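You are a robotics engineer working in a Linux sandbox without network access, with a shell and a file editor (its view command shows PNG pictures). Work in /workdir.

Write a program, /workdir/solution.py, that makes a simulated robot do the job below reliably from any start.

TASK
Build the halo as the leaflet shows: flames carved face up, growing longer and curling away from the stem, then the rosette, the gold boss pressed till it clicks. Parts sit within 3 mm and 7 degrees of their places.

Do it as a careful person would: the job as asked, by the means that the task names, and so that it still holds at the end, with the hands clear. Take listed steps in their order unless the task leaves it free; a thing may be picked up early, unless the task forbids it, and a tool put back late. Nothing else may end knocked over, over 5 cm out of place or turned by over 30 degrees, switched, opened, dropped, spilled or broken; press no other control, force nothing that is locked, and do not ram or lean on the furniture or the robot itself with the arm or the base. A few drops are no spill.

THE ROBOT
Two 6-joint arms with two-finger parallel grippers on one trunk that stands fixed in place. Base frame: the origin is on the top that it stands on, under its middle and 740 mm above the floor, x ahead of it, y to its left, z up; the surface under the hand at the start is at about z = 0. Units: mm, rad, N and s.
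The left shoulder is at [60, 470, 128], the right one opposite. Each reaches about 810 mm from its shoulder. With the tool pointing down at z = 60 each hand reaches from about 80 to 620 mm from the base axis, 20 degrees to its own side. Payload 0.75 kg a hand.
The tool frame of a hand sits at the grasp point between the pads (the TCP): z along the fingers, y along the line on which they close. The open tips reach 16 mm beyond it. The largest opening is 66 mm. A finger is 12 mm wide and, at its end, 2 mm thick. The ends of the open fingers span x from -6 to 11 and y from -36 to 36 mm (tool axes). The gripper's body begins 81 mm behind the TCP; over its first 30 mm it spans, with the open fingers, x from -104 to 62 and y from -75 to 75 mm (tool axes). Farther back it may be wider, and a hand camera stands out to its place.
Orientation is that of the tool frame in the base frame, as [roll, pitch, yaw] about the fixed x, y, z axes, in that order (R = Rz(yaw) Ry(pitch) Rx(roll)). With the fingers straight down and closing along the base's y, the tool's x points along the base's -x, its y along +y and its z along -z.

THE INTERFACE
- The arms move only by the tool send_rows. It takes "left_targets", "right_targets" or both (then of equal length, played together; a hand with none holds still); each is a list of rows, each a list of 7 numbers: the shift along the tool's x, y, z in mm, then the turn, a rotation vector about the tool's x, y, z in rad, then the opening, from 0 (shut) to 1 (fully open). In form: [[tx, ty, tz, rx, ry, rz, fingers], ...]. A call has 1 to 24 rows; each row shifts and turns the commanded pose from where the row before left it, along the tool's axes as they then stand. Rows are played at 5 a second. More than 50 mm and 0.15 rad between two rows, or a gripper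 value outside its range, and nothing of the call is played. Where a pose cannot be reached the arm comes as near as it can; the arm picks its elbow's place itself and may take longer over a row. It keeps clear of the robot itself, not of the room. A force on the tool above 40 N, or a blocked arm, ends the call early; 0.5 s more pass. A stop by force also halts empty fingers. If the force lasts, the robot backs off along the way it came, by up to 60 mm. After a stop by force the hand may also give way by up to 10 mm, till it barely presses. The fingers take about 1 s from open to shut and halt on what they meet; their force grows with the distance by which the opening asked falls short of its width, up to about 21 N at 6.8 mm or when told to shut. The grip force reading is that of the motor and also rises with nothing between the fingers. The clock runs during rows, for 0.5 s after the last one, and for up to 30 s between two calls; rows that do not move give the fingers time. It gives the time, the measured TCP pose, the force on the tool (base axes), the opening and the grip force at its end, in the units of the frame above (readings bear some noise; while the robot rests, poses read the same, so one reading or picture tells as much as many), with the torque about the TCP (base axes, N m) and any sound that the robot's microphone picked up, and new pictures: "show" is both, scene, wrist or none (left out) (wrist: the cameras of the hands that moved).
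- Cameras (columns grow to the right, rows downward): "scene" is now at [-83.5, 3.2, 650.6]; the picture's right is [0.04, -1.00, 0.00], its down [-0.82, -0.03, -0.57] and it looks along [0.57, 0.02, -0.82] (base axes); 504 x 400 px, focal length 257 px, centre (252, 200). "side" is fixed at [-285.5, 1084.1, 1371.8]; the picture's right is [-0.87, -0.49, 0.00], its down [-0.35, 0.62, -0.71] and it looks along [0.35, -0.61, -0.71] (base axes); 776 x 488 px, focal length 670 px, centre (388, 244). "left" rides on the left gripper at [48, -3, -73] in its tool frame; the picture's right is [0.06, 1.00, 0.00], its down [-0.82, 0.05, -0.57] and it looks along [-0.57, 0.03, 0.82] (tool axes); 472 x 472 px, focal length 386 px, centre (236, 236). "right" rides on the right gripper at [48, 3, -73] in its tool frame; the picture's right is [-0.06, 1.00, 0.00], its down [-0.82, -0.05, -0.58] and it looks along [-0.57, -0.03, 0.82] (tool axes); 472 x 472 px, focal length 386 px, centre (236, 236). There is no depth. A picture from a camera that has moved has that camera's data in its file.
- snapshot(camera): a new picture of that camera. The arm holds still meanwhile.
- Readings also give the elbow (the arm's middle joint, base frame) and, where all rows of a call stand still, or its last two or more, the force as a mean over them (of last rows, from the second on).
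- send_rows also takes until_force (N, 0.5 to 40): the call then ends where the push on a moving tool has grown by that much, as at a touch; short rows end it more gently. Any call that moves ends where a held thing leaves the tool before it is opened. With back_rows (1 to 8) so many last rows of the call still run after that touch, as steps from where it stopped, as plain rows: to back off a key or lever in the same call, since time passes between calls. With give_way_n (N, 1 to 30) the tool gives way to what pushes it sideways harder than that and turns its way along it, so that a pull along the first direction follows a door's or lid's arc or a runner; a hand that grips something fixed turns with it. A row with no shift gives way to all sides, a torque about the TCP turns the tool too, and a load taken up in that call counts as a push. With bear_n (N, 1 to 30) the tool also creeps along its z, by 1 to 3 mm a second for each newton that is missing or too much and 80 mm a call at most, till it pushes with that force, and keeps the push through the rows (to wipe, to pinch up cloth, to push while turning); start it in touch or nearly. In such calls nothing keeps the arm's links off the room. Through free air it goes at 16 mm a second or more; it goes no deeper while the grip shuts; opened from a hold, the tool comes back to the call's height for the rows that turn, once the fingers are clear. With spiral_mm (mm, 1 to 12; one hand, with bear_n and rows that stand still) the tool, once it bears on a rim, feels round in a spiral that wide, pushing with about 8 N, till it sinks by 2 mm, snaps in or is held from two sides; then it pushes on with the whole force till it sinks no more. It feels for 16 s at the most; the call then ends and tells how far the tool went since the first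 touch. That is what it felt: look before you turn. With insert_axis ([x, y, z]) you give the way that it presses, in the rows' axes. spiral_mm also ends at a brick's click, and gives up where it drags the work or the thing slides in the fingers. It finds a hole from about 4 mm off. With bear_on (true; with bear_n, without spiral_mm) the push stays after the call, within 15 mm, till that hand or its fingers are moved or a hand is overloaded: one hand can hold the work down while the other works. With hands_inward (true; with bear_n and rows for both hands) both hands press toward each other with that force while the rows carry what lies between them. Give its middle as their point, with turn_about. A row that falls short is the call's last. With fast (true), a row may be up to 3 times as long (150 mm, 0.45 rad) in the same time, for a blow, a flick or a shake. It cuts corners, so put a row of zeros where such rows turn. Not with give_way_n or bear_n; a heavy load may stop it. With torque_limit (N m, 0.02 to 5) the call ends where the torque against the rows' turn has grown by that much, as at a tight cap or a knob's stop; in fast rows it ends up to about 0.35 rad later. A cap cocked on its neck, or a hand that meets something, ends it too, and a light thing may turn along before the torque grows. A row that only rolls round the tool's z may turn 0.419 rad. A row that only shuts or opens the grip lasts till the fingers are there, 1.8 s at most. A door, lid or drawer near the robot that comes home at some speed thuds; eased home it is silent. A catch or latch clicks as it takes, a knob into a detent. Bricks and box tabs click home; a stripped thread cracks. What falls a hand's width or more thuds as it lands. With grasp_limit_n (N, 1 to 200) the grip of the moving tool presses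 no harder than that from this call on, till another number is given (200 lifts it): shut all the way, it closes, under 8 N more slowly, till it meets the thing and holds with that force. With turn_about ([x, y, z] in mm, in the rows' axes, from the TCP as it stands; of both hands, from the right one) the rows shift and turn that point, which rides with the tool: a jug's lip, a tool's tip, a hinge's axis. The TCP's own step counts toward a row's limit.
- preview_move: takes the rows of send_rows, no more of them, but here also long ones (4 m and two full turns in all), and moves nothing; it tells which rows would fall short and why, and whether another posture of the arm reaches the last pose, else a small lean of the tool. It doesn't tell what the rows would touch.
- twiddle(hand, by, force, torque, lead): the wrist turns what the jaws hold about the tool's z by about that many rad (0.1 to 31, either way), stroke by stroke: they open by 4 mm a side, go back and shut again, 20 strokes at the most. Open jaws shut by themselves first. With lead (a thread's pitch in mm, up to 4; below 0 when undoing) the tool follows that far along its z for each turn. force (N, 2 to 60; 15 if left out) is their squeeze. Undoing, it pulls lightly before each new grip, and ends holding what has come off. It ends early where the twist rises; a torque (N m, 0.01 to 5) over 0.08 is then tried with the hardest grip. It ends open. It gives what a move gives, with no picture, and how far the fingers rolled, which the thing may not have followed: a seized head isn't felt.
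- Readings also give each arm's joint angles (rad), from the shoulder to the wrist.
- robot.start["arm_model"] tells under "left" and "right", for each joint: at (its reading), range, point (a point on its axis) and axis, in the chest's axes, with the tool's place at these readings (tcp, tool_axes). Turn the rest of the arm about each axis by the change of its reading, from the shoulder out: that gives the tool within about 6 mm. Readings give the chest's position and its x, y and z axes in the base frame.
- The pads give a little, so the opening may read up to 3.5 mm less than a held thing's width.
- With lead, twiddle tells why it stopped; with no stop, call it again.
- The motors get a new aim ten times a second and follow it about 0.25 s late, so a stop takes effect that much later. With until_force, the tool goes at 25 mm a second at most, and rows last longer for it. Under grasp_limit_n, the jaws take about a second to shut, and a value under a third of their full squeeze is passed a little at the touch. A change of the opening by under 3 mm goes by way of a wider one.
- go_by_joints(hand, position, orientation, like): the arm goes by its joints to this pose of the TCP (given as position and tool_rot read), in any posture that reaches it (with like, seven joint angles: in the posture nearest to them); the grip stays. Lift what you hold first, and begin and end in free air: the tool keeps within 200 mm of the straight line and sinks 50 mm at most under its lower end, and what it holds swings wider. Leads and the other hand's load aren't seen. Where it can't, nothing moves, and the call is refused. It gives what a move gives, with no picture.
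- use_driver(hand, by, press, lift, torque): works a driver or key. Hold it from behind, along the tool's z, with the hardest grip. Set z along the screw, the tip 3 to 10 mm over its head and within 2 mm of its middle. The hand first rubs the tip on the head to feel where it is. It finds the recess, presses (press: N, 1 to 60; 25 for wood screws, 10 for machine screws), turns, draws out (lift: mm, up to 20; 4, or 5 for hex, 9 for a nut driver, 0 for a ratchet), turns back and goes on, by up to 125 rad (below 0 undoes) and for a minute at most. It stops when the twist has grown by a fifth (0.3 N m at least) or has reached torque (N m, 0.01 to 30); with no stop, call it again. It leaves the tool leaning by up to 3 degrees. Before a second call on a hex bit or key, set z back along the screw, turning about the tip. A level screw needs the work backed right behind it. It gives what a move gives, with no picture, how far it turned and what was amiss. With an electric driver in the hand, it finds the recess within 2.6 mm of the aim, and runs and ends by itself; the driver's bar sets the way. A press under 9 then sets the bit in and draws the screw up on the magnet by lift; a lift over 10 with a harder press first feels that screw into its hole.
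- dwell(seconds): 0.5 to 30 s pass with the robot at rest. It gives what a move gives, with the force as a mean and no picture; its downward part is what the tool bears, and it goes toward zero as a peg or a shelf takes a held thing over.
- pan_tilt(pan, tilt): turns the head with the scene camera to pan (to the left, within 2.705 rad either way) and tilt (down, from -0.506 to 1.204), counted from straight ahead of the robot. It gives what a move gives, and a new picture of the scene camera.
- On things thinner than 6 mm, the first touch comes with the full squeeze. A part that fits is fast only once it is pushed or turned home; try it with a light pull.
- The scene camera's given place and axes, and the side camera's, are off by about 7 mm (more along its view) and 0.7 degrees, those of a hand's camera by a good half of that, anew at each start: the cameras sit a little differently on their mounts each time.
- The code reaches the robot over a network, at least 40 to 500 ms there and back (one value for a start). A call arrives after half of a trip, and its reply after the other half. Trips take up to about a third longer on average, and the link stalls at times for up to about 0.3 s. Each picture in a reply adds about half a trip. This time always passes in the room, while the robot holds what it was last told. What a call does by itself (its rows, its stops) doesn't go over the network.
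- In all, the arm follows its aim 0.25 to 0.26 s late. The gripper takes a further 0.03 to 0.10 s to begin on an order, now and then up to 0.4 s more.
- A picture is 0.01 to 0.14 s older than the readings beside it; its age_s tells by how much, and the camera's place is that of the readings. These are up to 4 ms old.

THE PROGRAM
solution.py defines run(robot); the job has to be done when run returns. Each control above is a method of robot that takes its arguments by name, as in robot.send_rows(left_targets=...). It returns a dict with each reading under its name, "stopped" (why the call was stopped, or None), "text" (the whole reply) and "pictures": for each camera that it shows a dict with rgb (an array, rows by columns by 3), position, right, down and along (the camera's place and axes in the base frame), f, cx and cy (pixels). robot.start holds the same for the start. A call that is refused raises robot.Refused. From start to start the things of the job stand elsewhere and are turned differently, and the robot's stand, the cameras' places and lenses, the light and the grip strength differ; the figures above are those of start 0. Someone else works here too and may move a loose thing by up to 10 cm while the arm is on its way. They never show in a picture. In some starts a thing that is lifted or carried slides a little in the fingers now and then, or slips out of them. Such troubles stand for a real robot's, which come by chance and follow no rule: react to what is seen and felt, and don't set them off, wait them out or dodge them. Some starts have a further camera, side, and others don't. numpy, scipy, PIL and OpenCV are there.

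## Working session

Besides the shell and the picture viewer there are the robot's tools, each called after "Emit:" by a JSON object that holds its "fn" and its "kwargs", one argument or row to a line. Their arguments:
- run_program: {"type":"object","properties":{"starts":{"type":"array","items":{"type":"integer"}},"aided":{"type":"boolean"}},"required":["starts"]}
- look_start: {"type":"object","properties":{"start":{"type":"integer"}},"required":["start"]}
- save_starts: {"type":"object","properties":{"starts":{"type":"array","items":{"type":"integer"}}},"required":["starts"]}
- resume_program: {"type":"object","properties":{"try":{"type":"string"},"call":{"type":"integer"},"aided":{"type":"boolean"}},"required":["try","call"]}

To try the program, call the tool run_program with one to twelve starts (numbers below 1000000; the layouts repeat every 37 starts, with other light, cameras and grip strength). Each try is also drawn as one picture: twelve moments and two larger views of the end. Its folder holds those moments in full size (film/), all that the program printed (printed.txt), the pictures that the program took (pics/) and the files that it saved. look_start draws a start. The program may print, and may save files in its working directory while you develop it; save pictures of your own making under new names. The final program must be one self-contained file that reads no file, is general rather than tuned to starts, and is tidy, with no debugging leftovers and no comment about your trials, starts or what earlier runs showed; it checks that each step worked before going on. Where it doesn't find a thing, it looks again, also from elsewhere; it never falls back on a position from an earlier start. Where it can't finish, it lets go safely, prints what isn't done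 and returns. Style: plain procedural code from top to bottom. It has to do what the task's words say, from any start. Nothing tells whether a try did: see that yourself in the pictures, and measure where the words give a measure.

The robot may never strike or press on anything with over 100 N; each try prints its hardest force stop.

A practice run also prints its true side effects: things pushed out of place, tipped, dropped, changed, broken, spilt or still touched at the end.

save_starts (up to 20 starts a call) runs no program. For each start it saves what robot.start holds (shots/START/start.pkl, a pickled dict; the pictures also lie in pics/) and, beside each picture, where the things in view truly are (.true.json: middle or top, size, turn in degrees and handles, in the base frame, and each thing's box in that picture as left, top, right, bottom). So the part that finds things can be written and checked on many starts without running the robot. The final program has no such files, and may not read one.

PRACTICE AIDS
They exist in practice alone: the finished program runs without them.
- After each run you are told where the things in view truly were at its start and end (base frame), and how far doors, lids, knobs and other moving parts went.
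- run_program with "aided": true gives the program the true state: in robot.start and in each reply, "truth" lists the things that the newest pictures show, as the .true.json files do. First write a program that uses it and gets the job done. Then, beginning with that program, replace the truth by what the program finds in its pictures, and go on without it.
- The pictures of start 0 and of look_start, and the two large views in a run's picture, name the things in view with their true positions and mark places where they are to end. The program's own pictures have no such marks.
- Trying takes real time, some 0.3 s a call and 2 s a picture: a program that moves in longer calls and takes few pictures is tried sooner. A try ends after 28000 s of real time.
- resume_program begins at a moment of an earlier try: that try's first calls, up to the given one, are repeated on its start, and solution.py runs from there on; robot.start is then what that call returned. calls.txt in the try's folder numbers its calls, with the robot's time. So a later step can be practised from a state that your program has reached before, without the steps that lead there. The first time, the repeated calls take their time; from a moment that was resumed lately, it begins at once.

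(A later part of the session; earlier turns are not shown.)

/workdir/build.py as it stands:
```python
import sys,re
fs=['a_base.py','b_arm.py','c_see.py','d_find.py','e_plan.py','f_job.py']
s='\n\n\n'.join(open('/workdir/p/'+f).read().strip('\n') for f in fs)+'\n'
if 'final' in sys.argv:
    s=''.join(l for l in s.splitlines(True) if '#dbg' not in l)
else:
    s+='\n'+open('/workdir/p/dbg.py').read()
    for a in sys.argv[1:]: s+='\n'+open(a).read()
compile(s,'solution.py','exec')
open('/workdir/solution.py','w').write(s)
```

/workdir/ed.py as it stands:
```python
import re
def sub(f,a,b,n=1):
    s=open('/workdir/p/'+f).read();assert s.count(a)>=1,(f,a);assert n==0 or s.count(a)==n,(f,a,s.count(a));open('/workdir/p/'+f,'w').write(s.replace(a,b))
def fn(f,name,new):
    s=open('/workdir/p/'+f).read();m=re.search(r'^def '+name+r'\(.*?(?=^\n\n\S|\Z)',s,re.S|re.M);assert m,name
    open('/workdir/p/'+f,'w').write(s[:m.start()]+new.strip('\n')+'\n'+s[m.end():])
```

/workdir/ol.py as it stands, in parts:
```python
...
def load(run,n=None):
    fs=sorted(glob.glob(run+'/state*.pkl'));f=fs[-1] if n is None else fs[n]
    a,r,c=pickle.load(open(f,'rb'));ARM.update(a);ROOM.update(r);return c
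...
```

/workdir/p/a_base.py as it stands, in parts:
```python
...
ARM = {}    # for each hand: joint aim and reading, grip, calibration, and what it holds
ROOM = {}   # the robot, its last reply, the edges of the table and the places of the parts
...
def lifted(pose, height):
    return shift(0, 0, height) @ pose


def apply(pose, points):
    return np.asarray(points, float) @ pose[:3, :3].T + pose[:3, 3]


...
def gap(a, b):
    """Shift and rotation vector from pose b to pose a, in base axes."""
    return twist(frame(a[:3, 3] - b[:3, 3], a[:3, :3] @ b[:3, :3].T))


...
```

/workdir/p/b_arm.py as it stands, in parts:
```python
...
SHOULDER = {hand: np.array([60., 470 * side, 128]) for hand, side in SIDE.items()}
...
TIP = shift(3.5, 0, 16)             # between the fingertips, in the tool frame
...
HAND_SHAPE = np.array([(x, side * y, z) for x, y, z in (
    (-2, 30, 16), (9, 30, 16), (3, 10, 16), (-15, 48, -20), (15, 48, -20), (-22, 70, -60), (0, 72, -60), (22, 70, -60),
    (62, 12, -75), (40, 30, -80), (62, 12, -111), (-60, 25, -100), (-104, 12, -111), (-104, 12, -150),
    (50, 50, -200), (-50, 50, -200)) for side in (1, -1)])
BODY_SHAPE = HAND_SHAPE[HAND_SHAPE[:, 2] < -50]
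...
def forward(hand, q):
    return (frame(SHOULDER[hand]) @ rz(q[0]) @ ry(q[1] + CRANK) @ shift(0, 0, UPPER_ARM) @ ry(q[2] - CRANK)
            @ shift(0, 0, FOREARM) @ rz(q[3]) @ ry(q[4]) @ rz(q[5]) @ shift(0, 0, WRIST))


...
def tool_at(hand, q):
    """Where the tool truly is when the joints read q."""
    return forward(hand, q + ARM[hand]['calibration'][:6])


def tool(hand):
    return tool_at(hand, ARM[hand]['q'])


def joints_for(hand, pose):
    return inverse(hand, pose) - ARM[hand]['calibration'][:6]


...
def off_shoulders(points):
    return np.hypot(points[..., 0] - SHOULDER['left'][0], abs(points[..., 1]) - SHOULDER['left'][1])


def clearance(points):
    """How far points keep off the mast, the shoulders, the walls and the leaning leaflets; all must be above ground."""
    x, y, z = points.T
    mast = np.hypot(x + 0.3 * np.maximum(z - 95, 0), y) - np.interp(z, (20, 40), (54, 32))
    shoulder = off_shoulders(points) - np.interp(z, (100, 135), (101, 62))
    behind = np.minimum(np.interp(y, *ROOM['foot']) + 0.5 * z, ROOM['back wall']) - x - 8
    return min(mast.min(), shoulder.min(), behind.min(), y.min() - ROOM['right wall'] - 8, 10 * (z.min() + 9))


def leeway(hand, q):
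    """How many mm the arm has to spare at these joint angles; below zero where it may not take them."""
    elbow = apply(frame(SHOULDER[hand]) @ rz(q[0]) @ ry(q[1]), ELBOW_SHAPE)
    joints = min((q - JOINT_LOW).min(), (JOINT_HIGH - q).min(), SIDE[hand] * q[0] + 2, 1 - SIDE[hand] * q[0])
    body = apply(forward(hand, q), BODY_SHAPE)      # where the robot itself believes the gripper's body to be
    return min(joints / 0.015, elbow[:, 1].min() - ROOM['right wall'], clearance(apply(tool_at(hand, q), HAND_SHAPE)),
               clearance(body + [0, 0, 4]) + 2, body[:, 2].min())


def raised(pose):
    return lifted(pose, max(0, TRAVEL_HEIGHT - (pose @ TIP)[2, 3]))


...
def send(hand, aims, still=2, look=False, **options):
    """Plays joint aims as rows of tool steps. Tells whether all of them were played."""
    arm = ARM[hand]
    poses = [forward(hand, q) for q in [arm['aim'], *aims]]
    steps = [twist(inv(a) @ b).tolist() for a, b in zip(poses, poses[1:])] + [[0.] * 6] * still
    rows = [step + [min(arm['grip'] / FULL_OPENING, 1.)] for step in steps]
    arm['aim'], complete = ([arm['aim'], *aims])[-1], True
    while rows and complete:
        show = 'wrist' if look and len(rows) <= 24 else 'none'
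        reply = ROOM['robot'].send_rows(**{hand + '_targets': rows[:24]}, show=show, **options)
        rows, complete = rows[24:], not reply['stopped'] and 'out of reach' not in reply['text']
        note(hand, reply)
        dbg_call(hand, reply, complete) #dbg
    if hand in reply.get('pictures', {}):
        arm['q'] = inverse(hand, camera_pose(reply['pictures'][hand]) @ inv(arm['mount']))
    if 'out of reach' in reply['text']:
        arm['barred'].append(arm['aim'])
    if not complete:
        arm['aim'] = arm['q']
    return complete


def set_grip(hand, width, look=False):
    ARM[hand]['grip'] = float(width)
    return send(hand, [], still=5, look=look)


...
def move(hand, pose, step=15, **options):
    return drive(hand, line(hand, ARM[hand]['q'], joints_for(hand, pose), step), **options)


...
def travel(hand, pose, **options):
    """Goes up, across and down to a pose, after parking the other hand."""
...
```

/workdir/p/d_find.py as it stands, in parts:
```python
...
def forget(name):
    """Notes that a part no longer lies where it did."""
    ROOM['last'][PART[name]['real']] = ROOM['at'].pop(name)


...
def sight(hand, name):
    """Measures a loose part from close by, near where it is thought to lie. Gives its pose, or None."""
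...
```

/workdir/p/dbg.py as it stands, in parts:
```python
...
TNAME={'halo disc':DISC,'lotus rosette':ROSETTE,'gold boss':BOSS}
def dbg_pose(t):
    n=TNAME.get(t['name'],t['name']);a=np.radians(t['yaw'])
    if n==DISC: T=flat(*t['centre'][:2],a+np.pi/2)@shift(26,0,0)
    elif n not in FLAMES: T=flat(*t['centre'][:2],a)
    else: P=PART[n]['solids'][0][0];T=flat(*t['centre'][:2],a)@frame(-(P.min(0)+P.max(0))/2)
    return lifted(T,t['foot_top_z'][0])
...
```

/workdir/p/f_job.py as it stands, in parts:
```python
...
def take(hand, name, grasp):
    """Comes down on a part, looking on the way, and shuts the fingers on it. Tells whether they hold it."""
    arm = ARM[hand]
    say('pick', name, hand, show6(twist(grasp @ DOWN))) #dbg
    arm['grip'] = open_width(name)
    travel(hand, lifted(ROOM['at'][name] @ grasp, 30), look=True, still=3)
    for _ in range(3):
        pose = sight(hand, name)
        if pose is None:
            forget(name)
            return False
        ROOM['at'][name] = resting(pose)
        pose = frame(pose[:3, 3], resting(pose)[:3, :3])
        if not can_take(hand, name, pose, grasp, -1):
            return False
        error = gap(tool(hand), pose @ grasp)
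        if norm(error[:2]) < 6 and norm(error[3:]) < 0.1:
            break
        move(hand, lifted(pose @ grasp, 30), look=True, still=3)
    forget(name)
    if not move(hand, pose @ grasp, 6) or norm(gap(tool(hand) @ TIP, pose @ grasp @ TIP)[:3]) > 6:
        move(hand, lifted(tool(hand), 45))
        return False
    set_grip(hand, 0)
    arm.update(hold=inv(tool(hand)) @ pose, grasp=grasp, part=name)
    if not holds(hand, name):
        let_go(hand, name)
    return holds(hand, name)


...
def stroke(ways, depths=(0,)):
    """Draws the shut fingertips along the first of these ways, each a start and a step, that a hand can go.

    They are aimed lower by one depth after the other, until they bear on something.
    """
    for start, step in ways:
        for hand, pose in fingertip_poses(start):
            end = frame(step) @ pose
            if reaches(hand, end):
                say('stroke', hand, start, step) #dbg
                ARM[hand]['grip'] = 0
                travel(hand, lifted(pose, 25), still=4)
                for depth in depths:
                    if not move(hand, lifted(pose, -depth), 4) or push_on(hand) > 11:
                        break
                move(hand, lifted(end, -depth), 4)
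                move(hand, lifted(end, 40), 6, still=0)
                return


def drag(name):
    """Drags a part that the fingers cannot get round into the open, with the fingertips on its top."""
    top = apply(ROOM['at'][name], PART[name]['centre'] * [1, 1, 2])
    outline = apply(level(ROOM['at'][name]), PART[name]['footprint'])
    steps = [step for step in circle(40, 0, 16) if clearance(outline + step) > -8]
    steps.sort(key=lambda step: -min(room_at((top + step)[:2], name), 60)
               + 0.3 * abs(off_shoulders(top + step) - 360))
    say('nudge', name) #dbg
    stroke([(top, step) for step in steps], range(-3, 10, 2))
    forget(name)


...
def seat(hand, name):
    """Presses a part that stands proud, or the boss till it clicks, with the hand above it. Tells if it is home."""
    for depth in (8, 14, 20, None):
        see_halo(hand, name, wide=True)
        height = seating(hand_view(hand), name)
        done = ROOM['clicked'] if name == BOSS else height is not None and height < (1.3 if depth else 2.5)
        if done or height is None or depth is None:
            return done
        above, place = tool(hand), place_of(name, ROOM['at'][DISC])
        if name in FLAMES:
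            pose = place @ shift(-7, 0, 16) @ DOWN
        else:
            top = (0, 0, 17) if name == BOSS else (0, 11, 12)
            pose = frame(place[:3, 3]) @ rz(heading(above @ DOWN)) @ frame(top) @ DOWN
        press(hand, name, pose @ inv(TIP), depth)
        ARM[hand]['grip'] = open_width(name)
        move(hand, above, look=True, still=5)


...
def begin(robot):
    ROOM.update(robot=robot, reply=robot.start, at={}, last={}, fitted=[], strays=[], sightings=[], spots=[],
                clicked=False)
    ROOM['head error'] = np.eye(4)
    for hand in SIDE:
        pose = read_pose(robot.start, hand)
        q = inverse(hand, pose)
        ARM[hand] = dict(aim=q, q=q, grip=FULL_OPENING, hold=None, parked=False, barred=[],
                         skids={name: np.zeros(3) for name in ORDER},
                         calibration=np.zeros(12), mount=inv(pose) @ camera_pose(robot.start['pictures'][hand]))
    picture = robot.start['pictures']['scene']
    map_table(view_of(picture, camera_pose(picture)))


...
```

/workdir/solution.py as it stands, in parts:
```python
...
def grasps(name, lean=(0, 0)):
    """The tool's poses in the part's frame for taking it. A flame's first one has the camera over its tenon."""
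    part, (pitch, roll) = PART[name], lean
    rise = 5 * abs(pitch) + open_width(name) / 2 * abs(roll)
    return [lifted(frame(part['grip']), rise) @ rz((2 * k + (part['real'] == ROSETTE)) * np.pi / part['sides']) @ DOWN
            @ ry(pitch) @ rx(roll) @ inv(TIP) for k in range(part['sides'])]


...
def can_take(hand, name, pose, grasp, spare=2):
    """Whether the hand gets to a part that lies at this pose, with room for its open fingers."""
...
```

```bash
cd /workdir && cp -r p p_old42 && cat > /tmp/e.py <<'E'
from ed import *
sub('f_job.py','''    for depth in (8, 14, 20, None):
''','''    for depth, allowed in ((8, 1.3), (11, 2.2), (14, 2.2), (None, 2.5)):
''')
sub('f_job.py',"height is not None and height < (1.3 if depth else 2.5)","height is not None and height < allowed")
sub('b_arm.py','''def clearance(points):''','''def off_blocks(points):
    """How far points keep off the six-sided blocks that the shoulders stand on."""
    x, y, z = (abs(points) - SHOULDER['left'] * [1, 1, 0]).T
    beside, above = np.maximum(x, 0.5 * abs(x) + 0.866 * abs(y)) - 90, z - 72
    return np.hypot(np.maximum(beside, 0), np.maximum(above, 0)).min()


def clearance(points):''')
sub('b_arm.py','''    body = apply(forward(hand, q), BODY_SHAPE)      # where the robot itself believes the gripper's body to be
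    return min(joints / 0.015, elbow[:, 1].min() - ROOM['right wall'], clearance(apply(tool_at(hand, q), HAND_SHAPE)),
               clearance(body + [0, 0, 4]) + 2, body[:, 2].min())''','''    gripper = apply(tool_at(hand, q), HAND_SHAPE)
    body = apply(forward(hand, q), BODY_SHAPE)      # where the robot itself believes the gripper's body to be
    return min(joints / 0.015, elbow[:, 1].min() - ROOM['right wall'], clearance(gripper), off_blocks(gripper) - 21,
               clearance(body + [0, 0, 4]) + 2, body[:, 2].min())''')
sub('f_job.py','''    travel(hand, lifted(ROOM['at'][name] @ grasp, 30), look=True, still=3)
    for _ in range(3):
        pose = sight(hand, name)
        if pose is None:
''','''    arrived = travel(hand, lifted(ROOM['at'][name] @ grasp, 30), look=True, still=3)
    for _ in range(3):
        pose = sight(hand, name) if arrived else None
        if pose is None:
''')
sub('f_job.py','''        move(hand, lifted(pose @ grasp, 30), look=True, still=3)
    forget(name)
    if not move(hand, pose @ grasp, 6) or norm(gap(tool(hand) @ TIP, pose @ grasp @ TIP)[:3]) > 6:''','''        arrived = move(hand, lifted(pose @ grasp, 30), look=True, still=3)
    forget(name)
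    if not (arrived and move(hand, pose @ grasp, 6)) or norm(gap(tool(hand) @ TIP, pose @ grasp @ TIP)[:3]) > 6:''')
sub('f_job.py','''                ARM[hand]['grip'] = 0
                travel(hand, lifted(pose, 25), still=4)
                for depth in depths:''','''                set_grip(hand, 0)
                if not travel(hand, lifted(pose, 25), still=4):
                    return
                for depth in depths:''')
sub('f_job.py',"stroke([(top, step) for step in steps], range(-3, 10, 2))","stroke([(top + ahead * step, step) for ahead in (0, 0.25) for step in steps], range(-3, 10, 2))")
E
python3 /tmp/e.py && python3 build.py && grep -n "def forget" -A8 p/d_find.py && grep -n "def look_at" -A28 p/*.py && grep -n "def sight" -A22 p/d_find.py; cat res.sh; cat eS.py | head -30
```

```text
203:def forget(name):
204-    """Notes that a part no longer lies where it did."""
205-    ROOM['last'][PART[name]['real']] = ROOM['at'].pop(name)
206-
207-
208-def locate(name, pose):
209-    """Notes where a part lies, and in which way."""
210-    for form in forms_of([PART[name]['real']]):
211-        ROOM['at'].pop(form, None)
p/d_find.py:41:def look_at(hand, point, away, yaw=0., tilt=0.3):
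p/d_find.py-42-    """A picture of a point by the hand's camera, from as near to this viewpoint as the arm gets; or None."""
p/d_find.py-43-    sighted = ARM[hand]['mount'][:3, 3] + away * np.array([-0.47, 0, 0.88])
p/d_find.py-44-    for share in (1, 0.75, 0.5, 0):
p/d_find.py-45-        for lean in (0, 0.2, -0.2, 0.4, -0.4, 0.6):
p/d_find.py-46-            axes = rz(azimuth(hand, point)) @ ry(-lean) @ rz(yaw * share) @ DOWN @ ry(tilt)
p/d_find.py-47-            pose = frame(point) @ axes @ frame(-sighted)
p/d_find.py-48-            if (pose @ TIP)[2, 3] > TRAVEL_HEIGHT and reaches(hand, pose, 4):
p/d_find.py-49-                if ARM[hand]['hold'] is None:
p/d_find.py-50-                    ARM[hand]['grip'] = FULL_OPENING
p/d_find.py-51-                travel(hand, pose, look=True, still=3)
p/d_find.py-52-                return hand_view(hand)
p/d_find.py-53-    return None
p/d_find.py-54-
p/d_find.py-55-
p/d_find.py-56-def head_view():
p/d_find.py-57-    for hand in SIDE:
p/d_find.py-58-        if not ARM[hand]['parked']:
p/d_find.py-59-            park(hand)
p/d_find.py-60-    reply = ROOM['robot'].pan_tilt(pan=0., tilt=1.1)
p/d_find.py-61-    picture = reply['pictures']['scene']
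p/d_find.py-62-    dbg_truth(reply) #dbg
p/d_find.py-63-    dbg_other('head') #dbg
p/d_find.py-64-    view = view_of(picture, ROOM['head error'] @ camera_pose(picture))
p/d_find.py-65-    map_table(view)
p/d_find.py-66-    return view
p/d_find.py-67-
p/d_find.py-68-
p/d_find.py-69-def calibrate():
322:def sight(hand, name):
323-    """Measures a loose part from close by, near where it is thought to lie. Gives its pose, or None."""
324-    view, part, pose = hand_view(hand), PART[name], ROOM['at'][name]
325-    if part['real'] in FLAMES and pose[2, 3] > 12 and slant(pose) < 0.01:
326-        return trace(view, name, middle(name), 25, heading(pose) + np.arange(-0.2, 0.21, 0.04))
327-    hidden = others_in(view, name) if pose[2, 3] < 5 else background(view, name)[1]
328-    tilt, yaw = 0.01 + 0.3 * slant(pose), 0.2 if part['turns'] <= 8 else 0.001
329-    for tuned_view in (tuned(view, name), tuned(view, None, STAIN), view):
330-        rough = slide(tuned_view, part, pose, 60, yaw * np.linspace(-0.75, 0.75, 7), hidden=hidden)
331-        found = fit(tuned_view, part, pose, (15, 15, 1.5 + 20 * slant(pose), tilt, tilt, yaw), (10, 8, 5, 3, 2, 2),
332-                    hidden, rough)
333-        dbg_note('   sight', name, found['count'], round(found['share'], 2), show6(twist(inv(pose) @ found['pose']))) #dbg
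334-        if good(found) and faces(view, name, found['pose']):
335-            return found['pose']
336-    return None
#!/bin/bash
# verdicts of a batch: res.sh 031
for d in runs/$1_start*; do
python3 - $d <<'P'
import sys,re
d=sys.argv[1];L=open(d+'/log.txt').read().split('\n')
T=[l for l in L if ' TRUE ' in l and 'MOVED' not in l]
E=[[float(x) for x in re.search(r'\[(.*?)\]',l).group(1).replace('|','').split()] for l in T]
w=max([((e[0]**2+e[1]**2+e[2]**2)**.5,l.split('TRUE ')[1].split(' [')[0]) for e,l in zip(E,T)],default=(0,''))
a=max([abs(e[5]) for e,l in zip(E,T) if 'boss' not in l],default=0)
c=lambda k:sum(k in l for l in L)
t=[l for l in L if re.match(r'\d+ [lr] t',l)][-1].split()[2]
print(d[5:],len(T),'%.1fmm %s %.1fdeg'%(w[0],w[1],a),t,'| pick',c(' pick '),'ins',c(' insert '),'nudge',c(' nudge '),'sweep',c(' sweep '),'press',c(' pressed '),'route',c('ROUTE'),'stop',c('STOP ')-c('STOP? '),'thud',c('thud'),'pop',c('pop'),[l.split('MOVED')[1] for l in L if 'MOVED' in l],open(d+'/printed.txt').read().strip()[-60:])
P
done
# stress test: every part is let go once on its way to the halo
_send,_insert,_add=send,insert,add
RNG=np.random.default_rng(int.from_bytes(os.urandom(3),'big'))
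DROPPED=set()
def send(hand, aims, still=2, look=False, **o):
    arm=ARM[hand]
    if not (DBG.get('drop') and arm['hold'] is not None and len(aims)>5): return _send(hand,aims,still,look,**o)
    DBG['drop']=False;name=arm['part']
    near=[k for k,q in enumerate(aims[:-4]) if norm(forward(hand,q)[:2,3]-ROOM['site'][:2,3])<125] or [len(aims)-5]
    k=max(RNG.choice(near)-1,0)
    poses=[forward(hand,q) for q in [arm['aim'],*aims]]
    steps=[twist(inv(a)@b).tolist() for a,b in zip(poses,poses[1:])]+[[0.]*6]*2
    rows=[s+[0. if i<k else (PART[name]['width']+3)/66] for i,s in enumerate(steps)]+[[0.]*7]*4
    arm['aim']=aims[-1]
    while rows:
        r=ROOM['robot'].send_rows(**{hand+'_targets':rows[:24]},show='none');rows=rows[24:];note(hand,r);dbg_call(hand,r,not r['stopped'])
        if r['stopped']: arm['aim']=arm['q'];_send(hand,[],5);break
    say('DROP',name,forward(hand,aims[k])[:3,3]);DBG['tell']=name
    return False
_head_view=head_view
def head_view():
    v=_head_view()
    if DBG.get('tell'):
        n=DBG.pop('tell');t=dbg_tell(n);say('LANDED',n,t,'r=%.0f'%norm(np.array(t[0][:2])-ROOM['site'][:2,3]));dbg_save('landed')
    return v
def insert(hand,name,turns):
    if name not in DROPPED: DROPPED.add(name);DBG['drop']=True
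    return _insert(hand,name,turns)
def add(name):
    ok=_add(name);say('RESULT',name,ok,dbg_tell(name))
```

```bash
cd /workdir && grep -n "def gap" -A4 p/a_base.py; grep -n "barred" p/*.py; cat > /tmp/e.py <<'E'
from ed import *
fn('b_arm.py','reaches','''def barred(hand, pose):
    """Whether the robot has refused to go to this pose, or to one straight above it."""
    steps = [gap(refused, pose) for refused in ARM[hand]['refused']]
    return any(norm(step[:2]) < 15 and step[2] < 15 and norm(step[3:]) < 0.1 for step in steps)


def reaches(hand, pose, spare=0):
    """Whether the tool can come down to a pose from the travel height."""
    return (all(leeway(hand, joints_for(hand, stop)) > spare for stop in (pose, raised(pose)))
            and not barred(hand, pose))
''')
sub('b_arm.py',"arm['barred'].append(arm['aim'])","arm['refused'].append(tool_at(hand, arm['aim']))")
sub('f_job.py',"parked=False, barred=[],","parked=False, refused=[],")
E
python3 /tmp/e.py && python3 build.py && sed -n '/^def barred/,/^def note/p' solution.py
cat > /tmp/an4.py <<'E'
import pickle,json,glob,numpy as np,time,importlib
import solution as N, solution_042 as O
a,r,_=pickle.load(open('/workdir/runs/043_start222/state210.pkl','rb'))
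for M in (N,O):
    M.ARM.update(pickle.loads(pickle.dumps(a)));M.ROOM.update(pickle.loads(pickle.dumps(r)))
    for h in M.SIDE: M.ARM[h]['refused']=[];M.ARM[h]['barred']=[];M.ARM[h]['calibration']=np.zeros(12)
    M.ROOM['clutter']=np.array([[2000.,2000]])
# parts near the shoulders in the layouts: which can be taken?
for f in sorted(glob.glob('/workdir/shots/*/pics/*scene.true.json')):
    for t in json.load(open(f))['things']:
        n=N.TNAME.get(t['name'],t['name'])
        if n in N.KIT and N.off_shoulders(np.array(t['centre']))<200:
            out=[]
            for M in (O,N):
                pose=N.dbg_pose(t);M.ROOM['at']={n:pose}
                ok=[l for l in M.LEANS if any(M.can_take(h,n,pose,g) for h in M.SIDE for g in M.grasps(n,l))]
                out.append((len(ok),ok[:1]))
            print(f.split('/')[3],n,round(N.off_shoulders(np.array(t['centre']))),out)
E
python3 /tmp/an4.py
```

```text
82:def gap(a, b):
83-    """Shift and rotation vector from pose b to pose a, in base axes."""
84-    return twist(frame(a[:3, 3] - b[:3, 3], a[:3, :3] @ b[:3, :3].T))
85-
86-
p/b_arm.py:114:            and all(abs(q - barred).max() > 0.07 for barred in ARM[hand]['barred']))
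p/b_arm.py:142:        arm['barred'].append(arm['aim'])
p/f_job.py:550:        ARM[hand] = dict(aim=q, q=q, grip=FULL_OPENING, hold=None, parked=False, barred=[],
def barred(hand, pose):
    """Whether the robot has refused to go to this pose, or to one straight above it."""
    steps = [gap(refused, pose) for refused in ARM[hand]['refused']]
    return any(norm(step[:2]) < 15 and step[2] < 15 and norm(step[3:]) < 0.1 for step in steps)


def reaches(hand, pose, spare=0):
    """Whether the tool can come down to a pose from the travel height."""
    return (all(leeway(hand, joints_for(hand, stop)) > spare for stop in (pose, raised(pose)))
            and not barred(hand, pose))


def note(hand, reply):
0 right medium flame 191 [(19, [(0, 0)]), (18, [(0, 0)])]
10 right short flame 186 [(15, [(0, 0)]), (14, [(0, 0)])]
12 crown flame 183 [(10, [(0.4, 0)]), (10, [(0.4, 0)])]
14 crown flame 159 [(9, [(0.2, 0)]), (9, [(0.2, 0)])]
15 boss 153 [(21, [(0, 0)]), (20, [(0.2, 0)])]
16 left long flame 182 [(21, [(0, 0)]), (13, [(0, 0.14)])]
17 right long flame 179 [(7, [(0.4, 0)]), (7, [(0.4, 0)])]
24 left long flame 199 [(20, [(0, 0)]), (20, [(0, 0)])]
26 crown flame 180 [(9, [(0.4, 0)]), (9, [(0.4, 0)])]
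27 left tiny flame 178 [(14, [(0, 0)]), (13, [(0, 0)])]
27 boss 176 [(21, [(0, 0)]), (21, [(0, 0)])]
28 right medium flame 164 [(12, [(0, 0.14)]), (7, [(0, 0.14)])]
3 crown flame 186 [(7, [(0.4, 0)]), (7, [(0.4, 0)])]
34 crown flame 160 [(3, [(0.6, 0)]), (3, [(0.6, 0)])]
4 left short flame 191 [(10, [(0.4, 0)]), (10, [(0.4, 0)])]
6 left short flame 185 [(9, [(0.4, 0)]), (9, [(0.4, 0)])]
6 right short flame 189 [(20, [(0, 0)]), (20, [(0, 0)])]
7 right short flame 179 [(20, [(0, 0)]), (19, [(0, 0)])]
9 crown flame 174 [(7, [(0.4, -0.14)]), (5, [(0.4, -0.14)])]
9 left long flame 174 [(15, [(0, 0)]), (13, [(0, 0)])]
```

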